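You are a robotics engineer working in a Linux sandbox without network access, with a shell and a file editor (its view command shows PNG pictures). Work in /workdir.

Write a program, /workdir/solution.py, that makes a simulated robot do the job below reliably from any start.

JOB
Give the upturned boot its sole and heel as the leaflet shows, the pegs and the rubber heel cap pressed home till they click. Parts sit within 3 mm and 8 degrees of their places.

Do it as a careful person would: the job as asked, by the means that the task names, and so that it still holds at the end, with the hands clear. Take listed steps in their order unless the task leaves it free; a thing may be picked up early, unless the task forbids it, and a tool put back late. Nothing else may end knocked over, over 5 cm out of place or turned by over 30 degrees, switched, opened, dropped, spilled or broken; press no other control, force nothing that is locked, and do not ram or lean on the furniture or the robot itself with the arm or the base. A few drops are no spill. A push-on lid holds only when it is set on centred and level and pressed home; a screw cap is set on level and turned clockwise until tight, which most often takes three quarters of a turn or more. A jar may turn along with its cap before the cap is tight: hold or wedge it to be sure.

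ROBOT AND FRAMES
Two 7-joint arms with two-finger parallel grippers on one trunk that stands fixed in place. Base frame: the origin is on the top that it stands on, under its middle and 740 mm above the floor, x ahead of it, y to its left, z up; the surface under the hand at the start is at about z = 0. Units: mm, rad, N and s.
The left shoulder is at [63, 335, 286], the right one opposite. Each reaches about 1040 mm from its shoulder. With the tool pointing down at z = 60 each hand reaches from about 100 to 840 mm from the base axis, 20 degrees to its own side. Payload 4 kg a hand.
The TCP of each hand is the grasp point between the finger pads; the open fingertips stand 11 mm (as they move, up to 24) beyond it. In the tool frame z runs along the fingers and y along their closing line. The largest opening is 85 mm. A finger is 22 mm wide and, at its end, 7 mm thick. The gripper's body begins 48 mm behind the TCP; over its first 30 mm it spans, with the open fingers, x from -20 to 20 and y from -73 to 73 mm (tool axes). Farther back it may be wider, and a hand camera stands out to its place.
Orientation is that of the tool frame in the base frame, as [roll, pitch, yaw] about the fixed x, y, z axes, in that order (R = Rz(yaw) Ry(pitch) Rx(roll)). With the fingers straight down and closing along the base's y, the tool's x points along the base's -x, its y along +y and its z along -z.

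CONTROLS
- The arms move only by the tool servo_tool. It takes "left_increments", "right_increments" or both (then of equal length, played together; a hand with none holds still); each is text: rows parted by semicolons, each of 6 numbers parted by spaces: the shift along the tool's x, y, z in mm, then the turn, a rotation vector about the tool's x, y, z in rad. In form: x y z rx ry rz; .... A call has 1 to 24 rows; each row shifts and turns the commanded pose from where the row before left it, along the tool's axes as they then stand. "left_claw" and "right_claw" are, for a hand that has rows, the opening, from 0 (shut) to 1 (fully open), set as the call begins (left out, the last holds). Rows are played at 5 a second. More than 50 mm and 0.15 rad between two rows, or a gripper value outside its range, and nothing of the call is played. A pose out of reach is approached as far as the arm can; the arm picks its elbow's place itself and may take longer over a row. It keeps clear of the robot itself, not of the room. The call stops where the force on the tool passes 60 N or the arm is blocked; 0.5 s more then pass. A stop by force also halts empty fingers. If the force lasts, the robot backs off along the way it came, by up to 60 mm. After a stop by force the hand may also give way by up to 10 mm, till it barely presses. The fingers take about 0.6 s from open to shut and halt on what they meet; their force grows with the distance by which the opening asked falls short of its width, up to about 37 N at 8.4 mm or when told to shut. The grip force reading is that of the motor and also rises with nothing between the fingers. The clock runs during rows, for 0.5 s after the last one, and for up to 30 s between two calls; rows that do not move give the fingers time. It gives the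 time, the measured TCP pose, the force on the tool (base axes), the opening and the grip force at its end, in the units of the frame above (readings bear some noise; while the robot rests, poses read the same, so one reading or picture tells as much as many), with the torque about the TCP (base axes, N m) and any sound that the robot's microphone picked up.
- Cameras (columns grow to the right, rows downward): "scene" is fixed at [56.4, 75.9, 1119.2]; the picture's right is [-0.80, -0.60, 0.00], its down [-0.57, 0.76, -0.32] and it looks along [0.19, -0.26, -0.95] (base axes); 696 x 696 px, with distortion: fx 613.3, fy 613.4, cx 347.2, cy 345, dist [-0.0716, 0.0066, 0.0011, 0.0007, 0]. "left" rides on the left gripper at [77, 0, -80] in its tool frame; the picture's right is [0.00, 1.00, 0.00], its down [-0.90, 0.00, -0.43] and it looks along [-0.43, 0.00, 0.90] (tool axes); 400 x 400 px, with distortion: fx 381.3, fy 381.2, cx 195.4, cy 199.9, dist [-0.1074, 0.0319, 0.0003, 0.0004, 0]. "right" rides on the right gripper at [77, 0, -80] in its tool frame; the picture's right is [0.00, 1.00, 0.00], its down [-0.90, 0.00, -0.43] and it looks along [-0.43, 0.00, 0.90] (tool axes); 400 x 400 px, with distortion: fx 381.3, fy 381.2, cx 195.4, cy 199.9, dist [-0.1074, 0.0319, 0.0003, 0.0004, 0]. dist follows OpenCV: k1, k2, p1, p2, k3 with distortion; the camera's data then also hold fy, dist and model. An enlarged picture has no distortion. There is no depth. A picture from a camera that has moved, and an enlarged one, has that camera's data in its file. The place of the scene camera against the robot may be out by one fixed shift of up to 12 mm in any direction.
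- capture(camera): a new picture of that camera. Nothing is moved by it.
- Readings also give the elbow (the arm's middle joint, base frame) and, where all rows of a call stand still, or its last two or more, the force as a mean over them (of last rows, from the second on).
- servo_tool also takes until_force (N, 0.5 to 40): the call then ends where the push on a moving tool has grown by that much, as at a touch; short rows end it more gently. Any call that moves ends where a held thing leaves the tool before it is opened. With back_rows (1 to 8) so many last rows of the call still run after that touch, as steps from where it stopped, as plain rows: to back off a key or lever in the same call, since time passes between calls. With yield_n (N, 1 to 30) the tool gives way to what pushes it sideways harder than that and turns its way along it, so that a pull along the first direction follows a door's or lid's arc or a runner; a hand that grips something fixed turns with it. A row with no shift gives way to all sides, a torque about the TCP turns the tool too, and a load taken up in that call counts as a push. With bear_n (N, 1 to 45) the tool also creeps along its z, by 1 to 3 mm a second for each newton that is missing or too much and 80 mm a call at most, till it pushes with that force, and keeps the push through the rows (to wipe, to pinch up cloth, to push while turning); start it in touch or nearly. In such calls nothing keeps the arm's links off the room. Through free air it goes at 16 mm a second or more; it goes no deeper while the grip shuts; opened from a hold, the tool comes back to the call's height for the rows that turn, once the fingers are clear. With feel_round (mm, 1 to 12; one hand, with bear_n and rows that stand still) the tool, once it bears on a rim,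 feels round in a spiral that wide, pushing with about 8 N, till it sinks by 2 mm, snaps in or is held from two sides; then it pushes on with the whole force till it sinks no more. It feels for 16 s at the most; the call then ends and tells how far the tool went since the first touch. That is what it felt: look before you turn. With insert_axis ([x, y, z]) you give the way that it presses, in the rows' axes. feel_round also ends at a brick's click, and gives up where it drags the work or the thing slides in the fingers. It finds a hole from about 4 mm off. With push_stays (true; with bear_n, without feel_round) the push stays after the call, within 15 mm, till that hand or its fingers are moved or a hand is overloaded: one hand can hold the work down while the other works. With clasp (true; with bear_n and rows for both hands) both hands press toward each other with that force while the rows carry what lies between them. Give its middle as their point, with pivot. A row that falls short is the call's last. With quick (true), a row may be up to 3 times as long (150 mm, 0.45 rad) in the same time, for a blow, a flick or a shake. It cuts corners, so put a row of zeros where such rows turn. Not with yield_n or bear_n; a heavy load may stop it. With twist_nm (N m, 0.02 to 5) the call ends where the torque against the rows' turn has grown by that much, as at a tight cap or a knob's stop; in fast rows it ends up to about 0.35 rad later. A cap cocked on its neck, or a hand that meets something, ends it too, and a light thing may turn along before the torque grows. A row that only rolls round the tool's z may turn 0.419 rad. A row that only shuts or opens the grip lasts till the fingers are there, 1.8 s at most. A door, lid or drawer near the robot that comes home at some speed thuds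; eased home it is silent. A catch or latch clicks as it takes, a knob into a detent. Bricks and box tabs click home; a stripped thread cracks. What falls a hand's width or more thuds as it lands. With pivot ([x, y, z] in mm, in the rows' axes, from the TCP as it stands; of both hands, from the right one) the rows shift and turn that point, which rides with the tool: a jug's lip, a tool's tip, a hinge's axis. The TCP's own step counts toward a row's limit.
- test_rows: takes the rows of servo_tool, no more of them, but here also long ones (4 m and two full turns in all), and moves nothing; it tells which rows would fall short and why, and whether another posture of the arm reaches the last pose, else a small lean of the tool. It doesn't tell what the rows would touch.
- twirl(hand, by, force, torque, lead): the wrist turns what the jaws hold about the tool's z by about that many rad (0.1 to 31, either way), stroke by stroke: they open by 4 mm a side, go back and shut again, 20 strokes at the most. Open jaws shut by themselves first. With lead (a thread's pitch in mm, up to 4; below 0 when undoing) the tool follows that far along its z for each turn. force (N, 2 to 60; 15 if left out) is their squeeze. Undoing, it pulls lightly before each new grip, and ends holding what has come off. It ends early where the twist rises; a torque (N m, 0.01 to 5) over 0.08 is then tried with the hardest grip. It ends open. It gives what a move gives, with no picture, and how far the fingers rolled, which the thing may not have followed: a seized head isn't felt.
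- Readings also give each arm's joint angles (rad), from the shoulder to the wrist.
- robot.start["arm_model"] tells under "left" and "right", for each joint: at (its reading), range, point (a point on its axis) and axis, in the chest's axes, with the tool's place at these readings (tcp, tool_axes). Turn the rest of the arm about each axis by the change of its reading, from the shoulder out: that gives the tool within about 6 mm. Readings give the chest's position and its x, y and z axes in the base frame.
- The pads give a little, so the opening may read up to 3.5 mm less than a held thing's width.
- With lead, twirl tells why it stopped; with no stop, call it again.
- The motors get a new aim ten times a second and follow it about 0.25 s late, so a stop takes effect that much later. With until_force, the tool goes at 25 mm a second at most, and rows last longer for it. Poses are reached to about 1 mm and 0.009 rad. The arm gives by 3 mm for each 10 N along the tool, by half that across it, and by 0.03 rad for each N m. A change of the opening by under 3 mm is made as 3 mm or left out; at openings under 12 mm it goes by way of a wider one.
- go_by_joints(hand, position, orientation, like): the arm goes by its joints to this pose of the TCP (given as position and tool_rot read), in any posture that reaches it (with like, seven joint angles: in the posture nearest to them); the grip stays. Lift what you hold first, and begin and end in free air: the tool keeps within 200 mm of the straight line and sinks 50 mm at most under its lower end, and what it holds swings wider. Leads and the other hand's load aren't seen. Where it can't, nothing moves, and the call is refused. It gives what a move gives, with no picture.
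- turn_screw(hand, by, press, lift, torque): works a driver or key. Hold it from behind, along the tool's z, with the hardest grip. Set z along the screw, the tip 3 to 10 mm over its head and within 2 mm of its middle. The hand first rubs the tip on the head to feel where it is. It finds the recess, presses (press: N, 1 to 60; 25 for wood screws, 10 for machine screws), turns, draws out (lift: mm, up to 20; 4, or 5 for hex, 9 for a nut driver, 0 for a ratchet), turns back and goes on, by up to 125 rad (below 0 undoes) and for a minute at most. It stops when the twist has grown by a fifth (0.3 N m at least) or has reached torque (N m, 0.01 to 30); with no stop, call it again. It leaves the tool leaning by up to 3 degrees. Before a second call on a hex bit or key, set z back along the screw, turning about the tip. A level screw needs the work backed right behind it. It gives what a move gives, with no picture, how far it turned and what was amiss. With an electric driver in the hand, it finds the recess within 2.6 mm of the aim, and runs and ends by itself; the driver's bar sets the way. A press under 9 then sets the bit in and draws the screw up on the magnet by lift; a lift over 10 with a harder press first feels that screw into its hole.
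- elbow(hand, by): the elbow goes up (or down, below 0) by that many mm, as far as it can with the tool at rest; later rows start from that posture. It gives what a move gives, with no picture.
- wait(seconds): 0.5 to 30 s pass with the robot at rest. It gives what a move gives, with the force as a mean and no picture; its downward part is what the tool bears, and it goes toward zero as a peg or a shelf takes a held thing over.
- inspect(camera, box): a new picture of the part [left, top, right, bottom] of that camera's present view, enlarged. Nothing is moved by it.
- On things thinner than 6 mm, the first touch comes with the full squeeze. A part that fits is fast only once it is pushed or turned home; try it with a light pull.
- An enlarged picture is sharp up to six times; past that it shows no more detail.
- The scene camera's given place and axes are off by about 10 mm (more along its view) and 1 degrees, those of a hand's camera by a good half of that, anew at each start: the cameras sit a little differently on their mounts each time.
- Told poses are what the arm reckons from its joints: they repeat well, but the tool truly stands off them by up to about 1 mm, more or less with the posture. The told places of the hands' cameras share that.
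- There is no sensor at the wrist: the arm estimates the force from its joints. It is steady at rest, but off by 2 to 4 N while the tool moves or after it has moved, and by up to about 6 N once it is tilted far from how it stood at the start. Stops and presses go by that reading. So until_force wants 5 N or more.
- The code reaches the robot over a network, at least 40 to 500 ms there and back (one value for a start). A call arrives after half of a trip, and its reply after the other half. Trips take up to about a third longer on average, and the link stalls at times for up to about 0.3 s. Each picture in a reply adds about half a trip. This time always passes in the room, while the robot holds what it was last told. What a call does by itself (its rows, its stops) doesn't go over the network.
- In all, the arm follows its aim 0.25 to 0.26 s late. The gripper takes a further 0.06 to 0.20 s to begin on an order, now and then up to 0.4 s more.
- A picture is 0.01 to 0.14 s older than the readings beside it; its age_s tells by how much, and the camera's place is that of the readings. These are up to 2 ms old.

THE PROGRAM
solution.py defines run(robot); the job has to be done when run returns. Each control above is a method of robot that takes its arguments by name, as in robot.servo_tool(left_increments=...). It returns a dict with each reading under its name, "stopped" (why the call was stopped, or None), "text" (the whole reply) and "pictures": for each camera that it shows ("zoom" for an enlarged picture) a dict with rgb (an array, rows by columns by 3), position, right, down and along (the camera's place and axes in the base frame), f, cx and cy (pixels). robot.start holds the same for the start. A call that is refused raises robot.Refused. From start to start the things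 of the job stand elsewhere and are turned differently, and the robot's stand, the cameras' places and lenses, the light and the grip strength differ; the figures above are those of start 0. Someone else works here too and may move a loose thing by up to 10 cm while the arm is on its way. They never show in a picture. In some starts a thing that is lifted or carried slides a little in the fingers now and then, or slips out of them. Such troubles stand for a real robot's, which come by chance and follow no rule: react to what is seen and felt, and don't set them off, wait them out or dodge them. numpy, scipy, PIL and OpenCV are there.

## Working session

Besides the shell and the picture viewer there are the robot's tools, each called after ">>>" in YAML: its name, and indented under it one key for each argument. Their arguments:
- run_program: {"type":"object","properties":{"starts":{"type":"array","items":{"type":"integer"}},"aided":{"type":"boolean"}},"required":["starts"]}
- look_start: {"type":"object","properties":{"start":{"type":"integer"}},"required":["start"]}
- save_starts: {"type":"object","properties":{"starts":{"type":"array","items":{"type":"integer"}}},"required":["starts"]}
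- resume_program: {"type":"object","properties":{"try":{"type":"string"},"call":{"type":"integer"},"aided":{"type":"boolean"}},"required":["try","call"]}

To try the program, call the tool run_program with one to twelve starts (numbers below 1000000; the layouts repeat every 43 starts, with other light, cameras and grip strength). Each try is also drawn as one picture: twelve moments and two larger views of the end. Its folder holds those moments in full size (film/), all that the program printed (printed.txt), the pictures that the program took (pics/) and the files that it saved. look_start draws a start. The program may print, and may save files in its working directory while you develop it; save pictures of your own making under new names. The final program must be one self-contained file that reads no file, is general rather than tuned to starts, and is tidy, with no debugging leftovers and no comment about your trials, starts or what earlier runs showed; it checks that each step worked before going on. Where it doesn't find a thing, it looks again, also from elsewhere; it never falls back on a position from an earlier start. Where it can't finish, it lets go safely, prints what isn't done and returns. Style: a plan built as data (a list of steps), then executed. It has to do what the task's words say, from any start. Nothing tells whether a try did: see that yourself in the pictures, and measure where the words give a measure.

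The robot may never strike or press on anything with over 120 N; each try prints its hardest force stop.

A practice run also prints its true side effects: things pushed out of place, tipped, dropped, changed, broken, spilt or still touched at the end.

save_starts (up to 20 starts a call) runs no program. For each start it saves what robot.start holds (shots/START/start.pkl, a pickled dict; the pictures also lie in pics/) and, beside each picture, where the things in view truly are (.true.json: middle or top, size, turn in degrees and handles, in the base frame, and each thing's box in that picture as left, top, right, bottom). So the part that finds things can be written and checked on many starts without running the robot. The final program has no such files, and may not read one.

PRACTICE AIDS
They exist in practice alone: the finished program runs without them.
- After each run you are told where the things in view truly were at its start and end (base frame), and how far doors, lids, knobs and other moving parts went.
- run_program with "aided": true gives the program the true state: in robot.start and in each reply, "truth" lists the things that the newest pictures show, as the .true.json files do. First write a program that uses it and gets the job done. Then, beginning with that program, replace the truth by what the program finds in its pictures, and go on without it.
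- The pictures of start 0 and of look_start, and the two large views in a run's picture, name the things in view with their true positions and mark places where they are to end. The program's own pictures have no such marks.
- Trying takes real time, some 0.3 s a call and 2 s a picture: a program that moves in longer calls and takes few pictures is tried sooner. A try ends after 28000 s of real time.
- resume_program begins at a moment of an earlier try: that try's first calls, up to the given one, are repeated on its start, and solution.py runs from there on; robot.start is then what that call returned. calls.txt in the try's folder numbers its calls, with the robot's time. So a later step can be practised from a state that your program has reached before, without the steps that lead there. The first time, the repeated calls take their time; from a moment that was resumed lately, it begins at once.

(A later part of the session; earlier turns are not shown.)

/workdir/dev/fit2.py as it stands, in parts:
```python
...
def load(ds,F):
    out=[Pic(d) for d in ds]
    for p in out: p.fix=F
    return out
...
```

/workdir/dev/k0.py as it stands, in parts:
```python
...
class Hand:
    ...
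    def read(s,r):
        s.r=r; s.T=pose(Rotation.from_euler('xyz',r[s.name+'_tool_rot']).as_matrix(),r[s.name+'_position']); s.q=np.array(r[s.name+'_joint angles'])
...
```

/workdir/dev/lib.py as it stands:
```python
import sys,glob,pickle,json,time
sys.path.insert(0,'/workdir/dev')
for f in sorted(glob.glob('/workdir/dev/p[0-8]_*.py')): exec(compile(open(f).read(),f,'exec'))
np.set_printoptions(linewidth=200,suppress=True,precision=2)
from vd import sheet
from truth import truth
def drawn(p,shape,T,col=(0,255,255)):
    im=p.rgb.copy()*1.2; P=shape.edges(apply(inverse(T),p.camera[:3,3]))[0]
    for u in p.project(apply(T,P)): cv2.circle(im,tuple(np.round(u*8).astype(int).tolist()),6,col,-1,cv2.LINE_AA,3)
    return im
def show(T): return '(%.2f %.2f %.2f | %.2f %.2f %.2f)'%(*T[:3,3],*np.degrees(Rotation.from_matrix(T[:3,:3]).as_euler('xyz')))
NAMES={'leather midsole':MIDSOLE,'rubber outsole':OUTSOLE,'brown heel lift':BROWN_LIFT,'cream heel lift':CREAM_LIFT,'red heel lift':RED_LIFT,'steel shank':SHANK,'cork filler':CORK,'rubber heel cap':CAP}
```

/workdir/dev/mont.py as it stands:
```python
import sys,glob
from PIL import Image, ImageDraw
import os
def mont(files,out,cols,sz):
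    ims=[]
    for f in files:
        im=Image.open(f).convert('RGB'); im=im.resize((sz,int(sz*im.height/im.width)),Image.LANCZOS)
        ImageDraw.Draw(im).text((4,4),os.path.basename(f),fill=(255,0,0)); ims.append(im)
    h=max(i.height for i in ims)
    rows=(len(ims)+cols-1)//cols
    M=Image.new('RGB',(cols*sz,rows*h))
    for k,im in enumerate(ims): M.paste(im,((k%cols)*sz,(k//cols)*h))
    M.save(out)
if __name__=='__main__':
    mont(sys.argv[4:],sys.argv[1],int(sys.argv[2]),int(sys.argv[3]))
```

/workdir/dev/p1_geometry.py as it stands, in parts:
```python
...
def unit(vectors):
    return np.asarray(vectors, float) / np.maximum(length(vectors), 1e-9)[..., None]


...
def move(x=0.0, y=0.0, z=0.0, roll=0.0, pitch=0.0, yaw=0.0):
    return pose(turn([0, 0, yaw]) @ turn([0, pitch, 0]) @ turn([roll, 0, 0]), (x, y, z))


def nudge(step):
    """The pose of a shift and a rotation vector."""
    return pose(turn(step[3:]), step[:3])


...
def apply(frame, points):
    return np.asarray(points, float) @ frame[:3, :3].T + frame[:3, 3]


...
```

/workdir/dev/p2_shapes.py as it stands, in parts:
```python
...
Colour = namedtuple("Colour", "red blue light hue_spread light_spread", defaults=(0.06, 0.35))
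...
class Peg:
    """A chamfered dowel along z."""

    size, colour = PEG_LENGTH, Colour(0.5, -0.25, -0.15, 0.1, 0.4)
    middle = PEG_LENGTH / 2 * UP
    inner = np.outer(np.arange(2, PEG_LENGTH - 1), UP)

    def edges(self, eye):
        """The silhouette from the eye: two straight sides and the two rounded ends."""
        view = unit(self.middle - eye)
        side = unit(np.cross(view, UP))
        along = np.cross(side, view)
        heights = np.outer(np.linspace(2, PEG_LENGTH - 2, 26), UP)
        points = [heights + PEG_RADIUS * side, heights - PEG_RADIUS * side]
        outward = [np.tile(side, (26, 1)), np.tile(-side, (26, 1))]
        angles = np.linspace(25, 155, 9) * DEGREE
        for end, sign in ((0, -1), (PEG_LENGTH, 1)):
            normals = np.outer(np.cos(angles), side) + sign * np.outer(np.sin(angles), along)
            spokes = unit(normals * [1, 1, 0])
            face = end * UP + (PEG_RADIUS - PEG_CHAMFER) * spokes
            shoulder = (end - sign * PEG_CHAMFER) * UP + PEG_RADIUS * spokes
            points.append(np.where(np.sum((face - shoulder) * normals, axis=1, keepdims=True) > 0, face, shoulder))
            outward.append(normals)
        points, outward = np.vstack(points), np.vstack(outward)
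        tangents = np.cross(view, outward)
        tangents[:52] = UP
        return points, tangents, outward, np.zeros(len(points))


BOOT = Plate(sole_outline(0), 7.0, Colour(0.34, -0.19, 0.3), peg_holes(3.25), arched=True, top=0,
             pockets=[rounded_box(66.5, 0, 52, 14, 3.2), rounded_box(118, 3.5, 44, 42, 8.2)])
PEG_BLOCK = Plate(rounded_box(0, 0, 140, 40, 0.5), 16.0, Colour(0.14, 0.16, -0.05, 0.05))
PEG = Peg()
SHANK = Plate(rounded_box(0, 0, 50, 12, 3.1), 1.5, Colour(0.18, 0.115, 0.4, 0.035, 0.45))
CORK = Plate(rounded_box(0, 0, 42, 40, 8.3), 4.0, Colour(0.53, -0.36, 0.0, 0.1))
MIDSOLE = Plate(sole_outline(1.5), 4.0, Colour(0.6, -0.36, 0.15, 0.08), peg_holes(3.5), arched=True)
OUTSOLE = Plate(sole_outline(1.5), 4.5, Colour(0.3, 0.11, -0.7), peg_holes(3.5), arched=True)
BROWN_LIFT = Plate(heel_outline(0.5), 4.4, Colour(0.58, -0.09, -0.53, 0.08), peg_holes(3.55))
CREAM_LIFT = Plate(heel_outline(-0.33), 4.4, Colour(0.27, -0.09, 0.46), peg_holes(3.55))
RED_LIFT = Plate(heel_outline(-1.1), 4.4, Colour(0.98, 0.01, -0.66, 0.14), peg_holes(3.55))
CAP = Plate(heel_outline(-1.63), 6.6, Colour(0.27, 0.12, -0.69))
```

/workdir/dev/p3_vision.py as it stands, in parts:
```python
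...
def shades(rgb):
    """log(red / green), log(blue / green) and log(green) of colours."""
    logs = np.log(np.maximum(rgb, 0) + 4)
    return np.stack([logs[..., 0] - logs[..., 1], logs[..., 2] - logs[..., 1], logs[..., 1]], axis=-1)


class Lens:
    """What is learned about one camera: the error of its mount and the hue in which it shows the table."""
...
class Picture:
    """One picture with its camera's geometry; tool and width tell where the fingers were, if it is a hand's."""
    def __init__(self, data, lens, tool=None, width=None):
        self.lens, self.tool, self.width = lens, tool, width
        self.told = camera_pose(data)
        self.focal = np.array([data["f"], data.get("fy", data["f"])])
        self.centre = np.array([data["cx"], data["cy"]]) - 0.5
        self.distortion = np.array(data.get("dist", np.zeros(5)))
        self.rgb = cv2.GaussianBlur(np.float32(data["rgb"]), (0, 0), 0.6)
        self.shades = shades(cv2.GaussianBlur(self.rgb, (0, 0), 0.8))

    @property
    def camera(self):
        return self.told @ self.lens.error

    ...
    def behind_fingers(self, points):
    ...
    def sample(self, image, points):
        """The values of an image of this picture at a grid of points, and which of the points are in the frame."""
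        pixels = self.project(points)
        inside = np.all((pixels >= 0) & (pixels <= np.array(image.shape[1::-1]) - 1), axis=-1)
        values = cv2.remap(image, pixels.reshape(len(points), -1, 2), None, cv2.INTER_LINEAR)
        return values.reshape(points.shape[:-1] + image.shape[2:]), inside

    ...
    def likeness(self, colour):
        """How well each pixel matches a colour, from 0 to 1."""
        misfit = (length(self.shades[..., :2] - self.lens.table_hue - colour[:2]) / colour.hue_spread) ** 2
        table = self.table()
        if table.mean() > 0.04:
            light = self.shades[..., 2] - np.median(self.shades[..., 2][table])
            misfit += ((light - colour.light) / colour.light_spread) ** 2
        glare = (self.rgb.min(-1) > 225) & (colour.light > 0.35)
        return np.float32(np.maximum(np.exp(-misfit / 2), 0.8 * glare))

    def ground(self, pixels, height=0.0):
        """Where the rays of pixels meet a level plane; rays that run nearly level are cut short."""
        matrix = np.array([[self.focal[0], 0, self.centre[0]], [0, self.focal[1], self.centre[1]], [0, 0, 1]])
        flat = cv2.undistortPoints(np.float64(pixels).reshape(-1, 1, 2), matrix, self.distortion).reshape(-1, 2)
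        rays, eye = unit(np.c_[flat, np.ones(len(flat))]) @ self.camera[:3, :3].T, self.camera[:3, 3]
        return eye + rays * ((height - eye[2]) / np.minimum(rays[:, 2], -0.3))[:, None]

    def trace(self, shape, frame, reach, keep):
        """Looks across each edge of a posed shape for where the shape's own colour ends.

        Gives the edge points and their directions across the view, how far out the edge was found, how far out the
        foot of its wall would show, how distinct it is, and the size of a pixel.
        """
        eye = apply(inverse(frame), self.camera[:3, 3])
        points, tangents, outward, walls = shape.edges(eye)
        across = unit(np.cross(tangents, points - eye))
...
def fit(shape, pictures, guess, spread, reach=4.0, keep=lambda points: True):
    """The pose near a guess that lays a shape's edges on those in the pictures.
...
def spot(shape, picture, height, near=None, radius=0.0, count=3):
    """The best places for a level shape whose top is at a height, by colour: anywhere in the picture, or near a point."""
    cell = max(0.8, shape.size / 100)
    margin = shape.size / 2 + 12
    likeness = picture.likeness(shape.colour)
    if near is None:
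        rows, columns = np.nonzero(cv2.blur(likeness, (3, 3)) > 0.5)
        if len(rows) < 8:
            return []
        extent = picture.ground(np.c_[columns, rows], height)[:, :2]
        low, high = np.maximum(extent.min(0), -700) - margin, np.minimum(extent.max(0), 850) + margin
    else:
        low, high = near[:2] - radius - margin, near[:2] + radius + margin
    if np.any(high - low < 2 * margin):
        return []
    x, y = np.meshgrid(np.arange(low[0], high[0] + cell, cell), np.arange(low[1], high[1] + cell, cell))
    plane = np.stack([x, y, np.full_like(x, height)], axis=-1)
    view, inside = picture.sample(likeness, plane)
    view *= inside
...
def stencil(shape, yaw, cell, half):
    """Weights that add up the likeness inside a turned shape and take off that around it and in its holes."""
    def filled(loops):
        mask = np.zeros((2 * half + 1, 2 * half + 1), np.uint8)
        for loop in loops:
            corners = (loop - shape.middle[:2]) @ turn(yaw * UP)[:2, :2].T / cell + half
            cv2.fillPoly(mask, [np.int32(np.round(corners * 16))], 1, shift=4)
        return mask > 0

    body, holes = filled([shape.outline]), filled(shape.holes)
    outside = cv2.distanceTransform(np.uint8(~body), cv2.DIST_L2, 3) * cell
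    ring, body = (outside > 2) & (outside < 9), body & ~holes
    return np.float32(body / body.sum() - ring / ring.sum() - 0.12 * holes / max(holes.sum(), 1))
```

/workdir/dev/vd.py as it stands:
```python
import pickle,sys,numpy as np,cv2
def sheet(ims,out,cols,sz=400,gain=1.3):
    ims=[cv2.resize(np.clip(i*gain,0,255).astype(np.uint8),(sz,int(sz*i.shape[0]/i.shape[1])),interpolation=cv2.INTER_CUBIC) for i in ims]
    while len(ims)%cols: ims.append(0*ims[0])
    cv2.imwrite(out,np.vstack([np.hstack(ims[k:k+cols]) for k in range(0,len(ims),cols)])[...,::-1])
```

```bash
cd /workdir; python3 - <<'E'
import re
s=open('dev/p2_shapes.py').read()
for a,b in (("Colour(0.34, -0.19, 0.3)","Colour(0.33, -0.175, 0.27)"),("Colour(0.14, 0.16, -0.05, 0.05)","Colour(0.125, 0.155, 0.03, 0.05)"),("Colour(0.18, 0.115, 0.4, 0.035, 0.45)","Colour(0.17, 0.12, 0.45, 0.035, 0.4)"),("Colour(0.53, -0.36, 0.0, 0.1)","Colour(0.48, -0.33, 0.03, 0.08)"),("Colour(0.6, -0.36, 0.15, 0.08)","Colour(0.48, -0.32, 0.1, 0.07)"),("Colour(0.3, 0.11, -0.7)","Colour(0.25, 0.115, -0.68)"),("Colour(0.58, -0.09, -0.53, 0.08)","Colour(0.55, -0.085, -0.5, 0.08)"),("Colour(0.27, -0.09, 0.46)","Colour(0.26, -0.085, 0.46)"),("Colour(0.98, 0.01, -0.66, 0.14)","Colour(0.92, 0.01, -0.66, 0.14)"),("Colour(0.27, 0.12, -0.69)","Colour(0.245, 0.115, -0.65)"),("Colour(0.5, -0.25, -0.15, 0.1, 0.4)","Colour(0.46, -0.25, -0.2, 0.1, 0.4)")):
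    assert a in s; s=s.replace(a,b)
open('dev/p2_shapes.py','w').write(s)
s=open('dev/p3_vision.py').read()
s=s.replace("return np.float32(np.maximum(np.exp(-misfit / 2), 0.8 * glare))","return np.float32(np.maximum(1 / (1 + (misfit / 2) ** 2), 0.8 * glare) * self.clear)")
s=s.replace("body / body.sum() - ring / ring.sum()","body / body.sum() - 1.6 * ring / ring.sum()")
s=s.replace("""        self.shades = shades(cv2.GaussianBlur(self.rgb, (0, 0), 0.8))
""","""        self.shades = shades(cv2.GaussianBlur(self.rgb, (0, 0), 0.8))
        grid = np.stack(np.meshgrid(*[np.linspace(0, len(self.rgb) - 1, 80)] * 2), axis=-1)
        hidden = self.behind_fingers(self.camera[:3, 3] + 300 * self.rays(grid)).reshape(80, 80)
        self.clear = cv2.resize(np.float32(~hidden), self.rgb.shape[1::-1])
""")
a=s.index("    def ground(self"); b=s.index("    def trace(self")
s=s[:a]+'''    def rays(self, pixels):
        matrix = np.array([[self.focal[0], 0, self.centre[0]], [0, self.focal[1], self.centre[1]], [0, 0, 1]])
        flat = cv2.undistortPoints(np.float64(pixels).reshape(-1, 1, 2), matrix, self.distortion).reshape(-1, 2)
        return unit(np.c_[flat, np.ones(len(flat))]) @ self.camera[:3, :3].T

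    def ground(self, mask, height=0.0):
        """Where the rays of the marked pixels meet a level plane; those that run nearly level are left out."""
        rays, eye = self.rays(np.argwhere(mask)[:, ::-1]) if mask.any() else np.empty((0, 3)), self.camera[:3, 3]
        rays = rays[rays[:, 2] < -0.3]
        return eye + rays * ((height - eye[2]) / rays[:, 2:])

'''+s[b:]
s=s.replace("""        rows, columns = np.nonzero(cv2.blur(likeness, (3, 3)) > 0.5)
        if len(rows) < 8:
            return []
        extent = picture.ground(np.c_[columns, rows], height)[:, :2]
""","""        extent = picture.ground(cv2.blur(likeness, (3, 3)) > 0.5, height)[:, :2]
        if len(extent) < 8:
            return []
""")
open('dev/p3_vision.py','w').write(s)
E
python3 dev/t1.py | cut -c1-150
cat > dev/t2.py <<'E'
from lib import *
D=pickle.load(open('runs/008_start17/data.pkl','rb')); E=pickle.load(open('runs/009_start17/data.pkl','rb'))
R=Lens(); R.error=np.load('dev/fix17right.npy'); L=Lens(); L.error=np.load('dev/fix17left.npy')
ims=[]
TB=pickle.load(open('dev/boot17.pkl','rb'))[1]; print(show(TB))
rng=np.random.default_rng(0)
def test(name,shape,ds,lens,T0,spread,err,reach,**k):
    pics=[Picture(d,lens,d['T'],85) for d in ds]; t=time.time()
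    for i in range(3):
        f=fit(shape,pics,T0@move(*shape.middle)@nudge(rng.uniform(-1,1,6)*err)@move(*-shape.middle),spread,reach,**k); print(name,show(f.pose),round(f.support,2),np.sqrt(np.diag(np.linalg.inv(f.firmness)))*[1,1,1,57,57,57],'%.2fs'%(time.time()-t))
    ims.append(drawn(pics[-1],shape,f.pose))
S=[10,10,10,.1,.1,.1]
for i in (0,16,32): test('boot%d'%i,BOOT,D['boot'][i:i+1],R,TB,S,np.array([2,2,2,.03,.03,.03]),4)
pl=lambda s,c,yaw,t=0: move(*c,yaw=yaw*DEGREE,pitch=t*DEGREE)@move(-s.middle[0],-s.middle[1],0)
test('mid',MIDSOLE,D['midsole'][0:7:3],R,pl(MIDSOLE,[174,90,-2],-56),[10,10,10,.3,.3,.1],np.array([3,3,5,.1,.1,.05]),8)
test('out',OUTSOLE,E['outsole'][0:7:3],L,pl(OUTSOLE,[291,307,5],52),[10,10,10,.3,.3,.1],np.array([3,3,5,.1,.1,.05]),8)
for n,s,c in (('brown',BROWN_LIFT,[465,-338]),('cream',CREAM_LIFT,[473,-169]),('red',RED_LIFT,[469,-254]),('cap',CAP,[365,-335]),('cork',CORK,[369,-250]),('shank',SHANK,[373,-165])):
    test(n,s,D[n][1:3],R,pl(s,c+[17],-93),[5,5,5,.05,.05,.1],np.array([1.5,1.5,1,0,0,.05]),3)
test('peg',PEG,D['pegs'][1:4:2],R,move(242,-157,4.2),[5,5,5,.05,.05,.001],np.array([1.5,1.5,1,0,0,0]),3,keep=lambda P:P[:,2]>14)
sheet(ims,'pics/a.png',4,380,1)
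E
python3 dev/t2.py
```

```text
2 [-0.16 -0.12] [-0.23 -0.08]
  leather  [ 0.47 -0.3   0.23]  | 0.70 d  5 a   1 | 0.70 d  6 a   1 | 0.65 d  6 a   1 | 0.19 d 97 a-167 | 0.17 d 88 a-167
  rubber o [ 0.24  0.12 -0.59]  | 0.69 d  3 a   1 | 0.64 d  8 a   1 | 0.55 d 22 a  -4 | 0.17 d101 a 152 | 0.16 d415 a-166
  brown he [ 0.52 -0.06 -0.36]  | 0.69 d  5 a   3
  cream he [ 0.26 -0.08  0.55]  | 0.86 d  3 a   3 | 0.77 d  4 a  -3 | 0.21 d619 a 123 | 0.20 d526 a 117 | 0.18 d541 a -63
  red heel [ 0.86  0.03 -0.47]  | 0.66 d  3 a  -3 | 0.21 d  2 a  -3
  steel sh [0.16 0.13 0.57]  | 0.60 d  4 a 177 | 0.38 d452 a-105 | 0.35 d788 a 105 | 0.31 d302 a 105 | 0.26 d264 a 171
  cork fil [ 0.45 -0.3   0.14]  | 0.73 d  4 a 171 | 0.39 d533 a-141 | 0.38 d625 a 135 | 0.37 d619 a-141 | 0.32 d597 a-135
  rubber h [ 0.23  0.12 -0.46]  | 0.72 d  4 a  -3 | 0.53 d444 a -21 | 0.51 d457 a -27 | 0.36 d309 a -86 | 0.35 d438 a -27
  boot     [ 0.34 -0.17  0.28]  | 0.83 (317,-157,-90) | 0.79 (315,-161,-90) | 0.21 (300,-84,6) | 0.19 (314,-65,-90) | 0.18 (306,-69,-84)
  pegs     [0.13 0.15 0.16]  | 0.79 (230,-385,108) | 0.60 (225,-368,108) | 0.47 (319,-354,96) | 0.44 (318,-360,96) | 0.41 (335,-478,96)
5.736392259597778
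7 [-0.23 -0.05] [-0.18 -0.11]
  leather  [ 0.46 -0.3   0.1 ]  | 0.70 d  7 a  -4 | 0.69 d  4 a   2 | 0.52 d  2 a  -4 | 0.16 d 90 a -28
  rubber o [ 0.12  0.15 -0.2 ]  | 0.17 d644 a   7 | 0.16 d607 a -52
  brown he [ 0.55 -0.1  -0.6 ]  | 0.78 d  3 a   0 | 0.69 d  3 a   0
  cream he [ 0.25 -0.09  0.39]  | 0.86 d  4 a   0 | 0.84 d  6 a   0 | 0.54 d  3 a   0 | 0.35 d 20 a 132 | 0.27 d245 a -48
  red heel [ 0.94 -0.   -0.76]  | 0.79 d  3 a   0 | 0.72 d  4 a   0 | 0.38 d  5 a   0
  steel sh [0.15 0.12 0.38]  | 0.66 d  5 a-180 | 0.62 d  4 a-180 | 0.41 d387 a 174 | 0.32 d376 a  66 | 0.32 d394 a 174
  cork fil [ 0.44 -0.3   0.06]  | 0.74 d  4 a-168 | 0.73 d  4 a-168 | 0.66 d  4 a-168 | 0.40 d313 a 150 | 0.37 d328 a 150
  rubber h [ 0.24  0.11 -0.77]  | 0.78 d  4 a   0 | 0.76 d  5 a   0 | 0.36 d583 a -24 | 0.25 d294 a -42 | 0.24 d735 a -72
  boot     [ 0.32 -0.17  0.25]  | 0.72 (123,37,-48) | 0.48 (121,33,-30) | 0.23 (203,-7,156) | 0.16 (202,-10,162)
  pegs     [ 0.12  0.15 -0.07]  | 0.76 d  5 a-177 | 0.74 d  4 a-177 | 0.45 d249 a 171 | 0.42 d249 a 171 | 0.41 d163 a 171
6.8902058601379395
9 [-0.28 -0.08] [-0.25 -0.09]
  leather  [ 0.47 -0.33  0.14]  | 0.76 d  6 a   2 | 0.46 d 67 a 177 | 0.16 d 98 a 177 | 0.15 d 89 a  -9
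  rubber o [ 0.26  0.11 -0.83]  | 0.70 d 11 a  -1 | 0.22 d552 a 113 | 0.17 d711 a-163 | 0.16 d685 a 137 | 0.16 d 91 a-163
  brown he [ 0.56 -0.1  -0.63]  | 0.73 d  8 a   0 | 0.70 d  9 a   0
  cream he [ 0.26 -0.07  0.5 ]  | 0.85 d  9 a   0 | 0.84 d  8 a   0 | 0.68 d  8 a   0 | 0.20 d520 a   6 | 0.16 d577 a -96
  red heel [ 0.93 -0.   -0.8 ]  | 0.75 d  8 a   0 | 0.73 d  8 a   0 | 0.52 d  9 a   0 | 0.18 d434 a -83
  steel sh [0.18 0.11 0.66]  | 0.54 d  8 a-180 | 0.53 d  9 a-180 | 0.46 d543 a-132 | 0.38 d380 a  84 | 0.32 d443 a-126
  cork fil [ 0.45 -0.3   0.04]  | 0.74 d 10 a 174 | 0.72 d  7 a 174 | 0.72 d  7 a 174 | 0.41 d585 a-108 | 0.25 d448 a 120
  rubber h [ 0.23  0.11 -0.58]  | 0.76 d  7 a   0 | 0.75 d  6 a   0 | 0.54 d301 a 168 | 0.41 d711 a  60 | 0.26 d619 a -60
  boot     [ 0.33 -0.17  0.25]  | 0.80 (323,138,-90) | 0.78 (310,140,-90) | 0.27 (310,106,-84) | 0.20 (301,232,-84) | 0.19 (314,230,-84)
  pegs     [ 0.12  0.15 -0.06]  | 0.80 d  6 a 179 | 0.73 d  9 a 179 | 0.50 d184 a 149 | 0.47 d267 a  59 | 0.44 d222 a 149
6.390805959701538
12 [-0.23 -0.08] [-0.17 -0.12]
  leather  [ 0.48 -0.32  0.24]  | 0.78 d  7 a   0 | 0.63 d  7 a   0 | 0.17 d100 a-157 | 0.17 d 86 a  -7 | 0.17 d 86 a  -7
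  rubber o [ 0.24  0.12 -0.51]  | 0.65 d  4 a  -1 | 0.58 d  8 a   5 | 0.22 d414 a 155 | 0.20 d 95 a 161 | 0.20 d 96 a 161
  brown he [ 0.53 -0.07 -0.51]  | 0.74 d 10 a  -2 | 0.68 d 11 a  -2
  cream he [ 0.26 -0.1   0.36]  | 0.86 d 10 a  -2 | 0.85 d 10 a  -2 | 0.35 d  5 a  -2 | 0.32 d 22 a -98 | 0.19 d 18 a 118
  red heel [ 0.91  0.   -0.71]  | 0.76 d 10 a  -2 | 0.63 d 11 a  -2 | 0.21 d512 a -79
  steel sh [0.16 0.12 0.56]  | 0.62 d  9 a 178 | 0.52 d  8 a 178 | 0.39 d381 a -98 | 0.34 d  4 a 178 | 0.30 d155 a  94
  cork fil [ 0.45 -0.3   0.03]  | 0.74 d 10 a 178 | 0.71 d 11 a 178 | 0.41 d647 a-170 | 0.40 d650 a-176 | 0.28 d639 a 160
  rubber h [ 0.24  0.11 -0.59]  | 0.77 d 11 a  -2 | 0.73 d 12 a  -2 | 0.40 d506 a-152 | 0.39 d511 a-152 | 0.35 d379 a 178
  boot     [ 0.34 -0.17  0.25]  | 0.84 (317,43,-90) | 0.73 (324,50,-90) | 0.35 (317,60,96) | 0.27 (299,150,-78) | 0.20 (308,135,-84)
  pegs     [ 0.12  0.15 -0.03]  | 0.80 (158,-74,59) | 0.64 (525,-563,0) | 0.57 (399,-565,0) | 0.48 (329,-566,0) | 0.46 (335,-182,90)
6.3611369132995605
33 [-0.26 -0.06] [-0.23 -0.09]
  leather  [ 0.46 -0.31  0.08]  | 0.76 d  4 a   0 | 0.76 d  4 a   0 | 0.66 d  4 a   0 | 0.17 d 89 a-157 | 0.17 d 90 a-169
  rubber o [ 0.13  0.15 -0.01]  | 0.17 d683 a 158 | 0.17 d654 a  98 | 0.15 d617 a -40
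  brown he [ 0.56 -0.1  -0.61]  | 0.76 d  3 a   2 | 0.68 d  4 a  -3 | 0.23 d  5 a  -3
  cream he [ 0.26 -0.08  0.41]  | 0.85 d  2 a  -3 | 0.85 d  2 a  -3 | 0.32 d 22 a-111 | 0.27 d 14 a   2 | 0.22 d257 a  51
  red heel [ 0.94 -0.   -0.76]  | 0.77 d  3 a  -3 | 0.72 d  4 a  -3 | 0.39 d  4 a   2
  steel sh [0.16 0.12 0.32]  | 0.70 d  4 a-177 | 0.60 d  1 a-177 | 0.37 d482 a 177 | 0.35 d449 a 141 | 0.26 d408 a  69
  cork fil [ 0.44 -0.3  -0.01]  | 0.73 d  4 a 171 | 0.73 d  2 a 171 | 0.71 d  3 a 171 | 0.40 d333 a-171 | 0.39 d332 a-171
  rubber h [ 0.23  0.11 -0.5 ]  | 0.75 d  5 a  -3 | 0.75 d  3 a   2 | 0.23 d496 a  87 | 0.21 d382 a -33 | 0.21 d409 a-153
  boot     [ 0.32 -0.17  0.22]  | 0.73 (126,47,-48) | 0.52 (122,41,-41) | 0.29 (201,-5,156) | 0.16 (205,0,162) | 0.15 (85,130,-78)
  pegs     [0.13 0.16 0.01]  | 0.82 (168,-124,138) | 0.76 (168,-127,138) | 0.45 (374,-180,132) | 0.42 (376,-176,132) | 0.40 (-17,180,59)
6.362736463546753
41 [-0.2  -0.15] [-0.16 -0.16]
  leather  [ 0.47 -0.32  0.15]  | 0.76 d  7 a   1 | 0.75 d  6 a   1 | 0.30 d 55 a -65 | 0.16 d 91 a   1 | 0.16 d100 a   1
  rubber o [ 0.24  0.12 -0.62]  | 0.65 d 16 a  -1 | 0.64 d 15 a  -1 | 0.54 d  6 a 173 | 0.23 d 83 a-175 | 0.23 d 79 a-175
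  brown he [ 0.52 -0.07 -0.37]  | 0.65 d  9 a   2
  cream he [ 0.26 -0.07  0.47]  | 0.80 d  6 a   2 | 0.79 d  9 a   2 | 0.23 d519 a   2 | 0.23 d612 a-166 | 0.21 d538 a   8
  red heel [ 0.86  0.02 -0.51]  | 0.62 d  8 a  -4 | 0.46 d 11 a  -4
  steel sh [0.16 0.13 0.45]  | 0.58 d  6 a-178 | 0.42 d454 a-106 | 0.29 d248 a 164 | 0.26 d306 a 104 | 0.24 d262 a  98
  cork fil [ 0.43 -0.3   0.11]  | 0.66 d  7 a 170 | 0.61 d 11 a 170 | 0.38 d638 a-124 | 0.37 d648 a-118 | 0.31 d513 a-166
  rubber h [ 0.24  0.12 -0.47]  | 0.76 d  8 a  -4 | 0.45 d589 a-154 | 0.44 d598 a-154 | 0.40 d684 a-100 | 0.37 d715 a -87
  boot     [ 0.32 -0.18  0.29]  | 0.79 (314,-151,-90) | 0.77 (318,-156,-90) | 0.25 (297,-80,6) | 0.19 (313,-59,-90) | 0.18 (307,-64,-84)
  pegs     [0.13 0.15 0.18]  | 0.80 d  7 a 178 | 0.71 d  9 a 178 | 0.47 d155 a-152 | 0.43 d159 a-152 | 0.40 d191 a-146
5.640554666519165
(316.50 126.81 142.92 | -0.05 0.06 -89.99)
boot0 (316.40 126.84 142.46 | -0.22 0.01 -90.00) 1.0 [0.17 0.08 0.37 0.57 0.24 0.08] 0.06s
boot0 (316.40 126.85 142.48 | -0.16 0.02 -90.00) 1.0 [0.17 0.08 0.37 0.57 0.24 0.08] 0.11s
boot0 (316.40 126.84 142.47 | -0.20 0.02 -90.00) 1.0 [0.17 0.08 0.37 0.57 0.24 0.08] 0.16s
boot16 (316.38 126.79 142.91 | -0.01 0.04 -89.99) 1.0 [0.14 0.12 0.37 0.48 0.24 0.11] 0.06s
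boot16 (316.38 126.79 142.91 | 0.01 0.04 -89.98) 1.0 [0.14 0.12 0.37 0.48 0.24 0.11] 0.11s
boot16 (316.38 126.78 142.90 | 0.01 0.03 -89.99) 1.0 [0.14 0.12 0.37 0.48 0.24 0.11] 0.17s
boot32 (316.51 126.75 142.94 | -0.24 0.09 -89.99) 0.99 [0.14 0.09 0.22 0.87 0.26 0.09] 0.05s
boot32 (316.50 126.75 142.94 | -0.18 0.08 -89.99) 0.99 [0.14 0.09 0.22 0.87 0.26 0.09] 0.10s
boot32 (316.51 126.75 142.94 | -0.26 0.09 -89.99) 0.99 [0.14 0.09 0.22 0.87 0.26 0.09] 0.15s
mid (127.87 156.64 1.90 | 0.30 2.48 -55.91) 1.0 [0.1  0.07 0.17 0.3  0.16 0.08] 0.12s
mid (127.87 156.64 1.90 | 0.30 2.48 -55.91) 1.0 [0.1  0.07 0.17 0.3  0.16 0.08] 0.23s
mid (127.87 156.64 1.90 | 0.30 2.48 -55.91) 1.0 [0.1  0.07 0.17 0.3  0.16 0.08] 0.35s
out (242.94 244.64 -0.91 | -4.58 -3.56 51.29) 0.94 [0.12 0.09 0.19 0.27 0.16 0.1 ] 0.12s
out (242.94 244.64 -0.91 | -4.59 -3.56 51.29) 0.94 [0.12 0.09 0.19 0.27 0.16 0.1 ] 0.23s
out (242.94 244.64 -0.91 | -4.59 -3.56 51.29) 0.94 [0.12 0.09 0.19 0.27 0.16 0.1 ] 0.34s
brown (465.87 -326.29 16.29 | -0.05 1.10 -93.13) 0.72 [0.07 0.06 0.1  0.21 0.18 0.19] 0.12s
brown (465.87 -326.29 16.30 | -0.05 1.10 -93.14) 0.73 [0.07 0.06 0.1  0.21 0.18 0.19] 0.25s
brown (465.87 -326.29 16.30 | -0.05 1.10 -93.13) 0.72 [0.07 0.06 0.1  0.21 0.18 0.19] 0.38s
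cream (473.95 -156.22 15.98 | 0.29 -0.13 -92.74) 0.83 [0.04 0.07 0.11 0.18 0.3  0.23] 0.10s
cream (473.96 -156.20 15.95 | 0.30 -0.06 -92.68) 0.84 [0.04 0.07 0.11 0.18 0.3  0.23] 0.19s
cream (473.94 -156.21 15.98 | 0.29 -0.11 -92.71) 0.83 [0.04 0.07 0.11 0.18 0.3  0.23] 0.29s
red (469.71 -241.25 16.44 | -0.17 1.70 -92.83) 0.75 [0.05 0.05 0.09 0.22 0.22 0.17] 0.12s
red (469.71 -241.25 16.44 | -0.17 1.70 -92.83) 0.75 [0.05 0.05 0.09 0.22 0.22 0.17] 0.23s
red (469.72 -241.25 16.44 | -0.18 1.70 -92.84) 0.74 [0.05 0.05 0.09 0.22 0.22 0.17] 0.34s
cap (365.93 -322.06 15.87 | 0.37 0.39 -92.29) 0.76 [0.09 0.04 0.11 0.19 0.13 0.19] 0.09s
cap (365.93 -322.06 15.86 | 0.37 0.38 -92.30) 0.76 [0.09 0.04 0.11 0.19 0.13 0.19] 0.18s
cap (365.91 -322.03 15.95 | 0.39 0.49 -92.27) 0.77 [0.09 0.04 0.11 0.19 0.13 0.19] 0.28s
cork (368.86 -249.80 16.92 | -0.33 3.89 -92.47) 0.84 [0.04 0.04 0.12 0.24 0.34 0.21] 0.07s
cork (368.89 -249.73 17.61 | -0.02 5.84 -92.53) 0.89 [0.05 0.04 0.07 0.24 0.13 0.22] 0.13s
cork (368.88 -249.73 17.61 | 0.03 5.83 -92.47) 0.9 [0.05 0.04 0.07 0.23 0.13 0.22] 0.20s
shank (372.93 -164.83 16.19 | -0.28 0.03 -92.67) 0.94 [0.06 0.03 0.08 0.75 0.29 0.1 ] 0.04s
shank (372.93 -164.83 16.19 | -0.28 0.03 -92.67) 0.94 [0.06 0.03 0.08 0.75 0.29 0.1 ] 0.08s
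shank (372.93 -164.83 16.19 | -0.26 0.03 -92.67) 0.94 [0.06 0.03 0.08 0.76 0.29 0.1 ] 0.12s
peg (241.38 -155.76 3.18 | 0.20 0.11 0.00) 0.91 [0.04 0.04 0.09 0.23 0.24 0.06] 0.05s
peg (241.38 -155.76 3.18 | 0.20 0.11 0.00) 0.91 [0.04 0.04 0.09 0.23 0.24 0.06] 0.10s
peg (241.38 -155.76 3.18 | 0.20 0.11 0.00) 0.91 [0.04 0.04 0.09 0.23 0.24 0.06] 0.15s
```

View /workdir/pics/a.png

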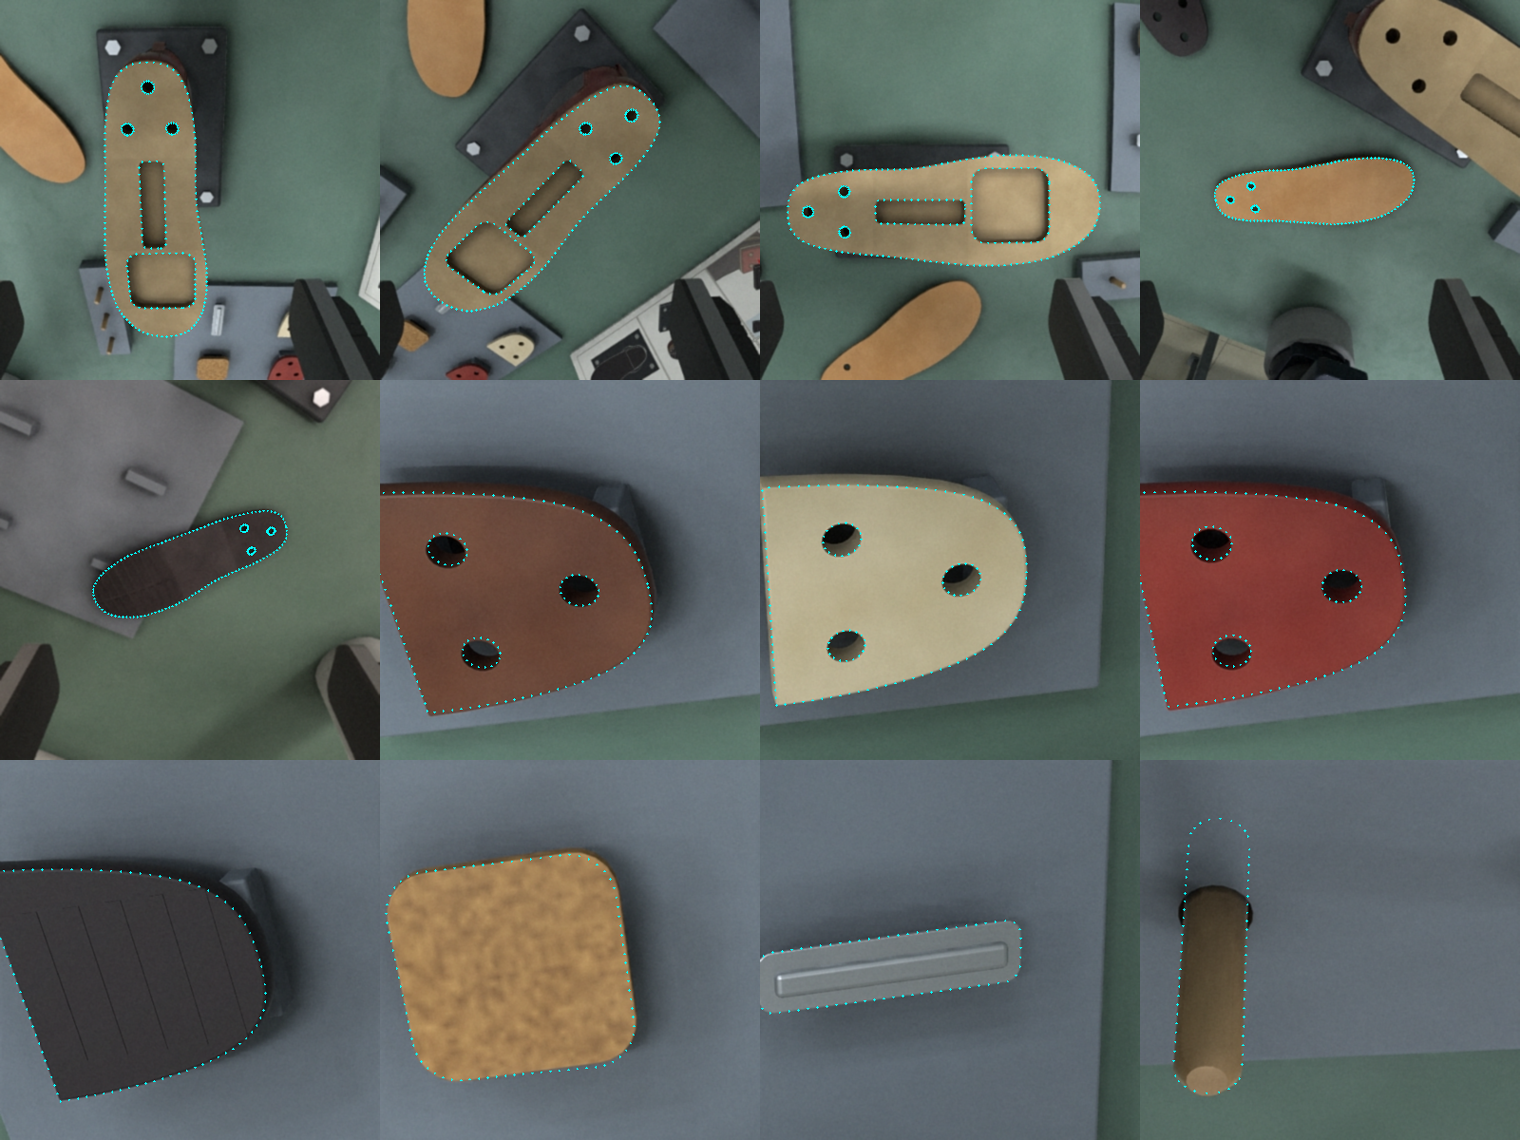

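```bash
cd /workdir; cat > dev/t3.py <<'E'
from lib import *
D=pickle.load(open('runs/008_start17/data.pkl','rb')); E=pickle.load(open('runs/009_start17/data.pkl','rb'))
R=Lens(); R.error=np.load('dev/fix17right.npy'); TB=pickle.load(open('dev/boot17.pkl','rb'))[1]
ims=[]
def grid(p,f,a,b):
    A,B=np.meshgrid(np.arange(*a,0.5),np.arange(b[1],b[0],-0.5)); im,_=p.sample(p.rgb,apply(TB,f(A,B))); im=im*1.6; im[::40,::4]=255; im[::4,::40]=255; return im
p=Picture(D['bootside'][0],R); ims.append(grid(p,lambda A,B:np.stack([A,B,0*A-134.6],-1),(-60,200),(-80,80)))
ims.append(grid(p,lambda A,B:np.stack([A,0*A,B],-1),(-60,200),(-140,20)))
st=pickle.load(open('shots/17/start.pkl','rb')); print(st['arm_model']['left']['point'],st['arm_model']['left']['axis'])
sheet(ims,'pics/a.png',2,700,1)
E
python3 dev/t3.py; python3 dev/mont.py pics/b.png 3 500 shots/{3,5,9,14,21,30}/pics/000_scene.png
```

```text
[[60.0, 330.0, -128.3], [63.3, 334.3, 0.0], [160.0, 268.5, 175.0], [248.3, 193.4, 350.7], [386.6, 44.5, 397.6], [459.1, -29.1, 421.1], [458.8, -29.4, 253.7]] [[0.0, 0.0, -1.0], [0.6062, 0.7953, 0.0], [0.4416, -0.3365, 0.8317], [0.7241, 0.681, -0.1089], [0.6855, -0.6934, 0.2218], [0.7114, 0.7027, -0.0017], [-0.0011, -0.0013, -1.0]]
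```

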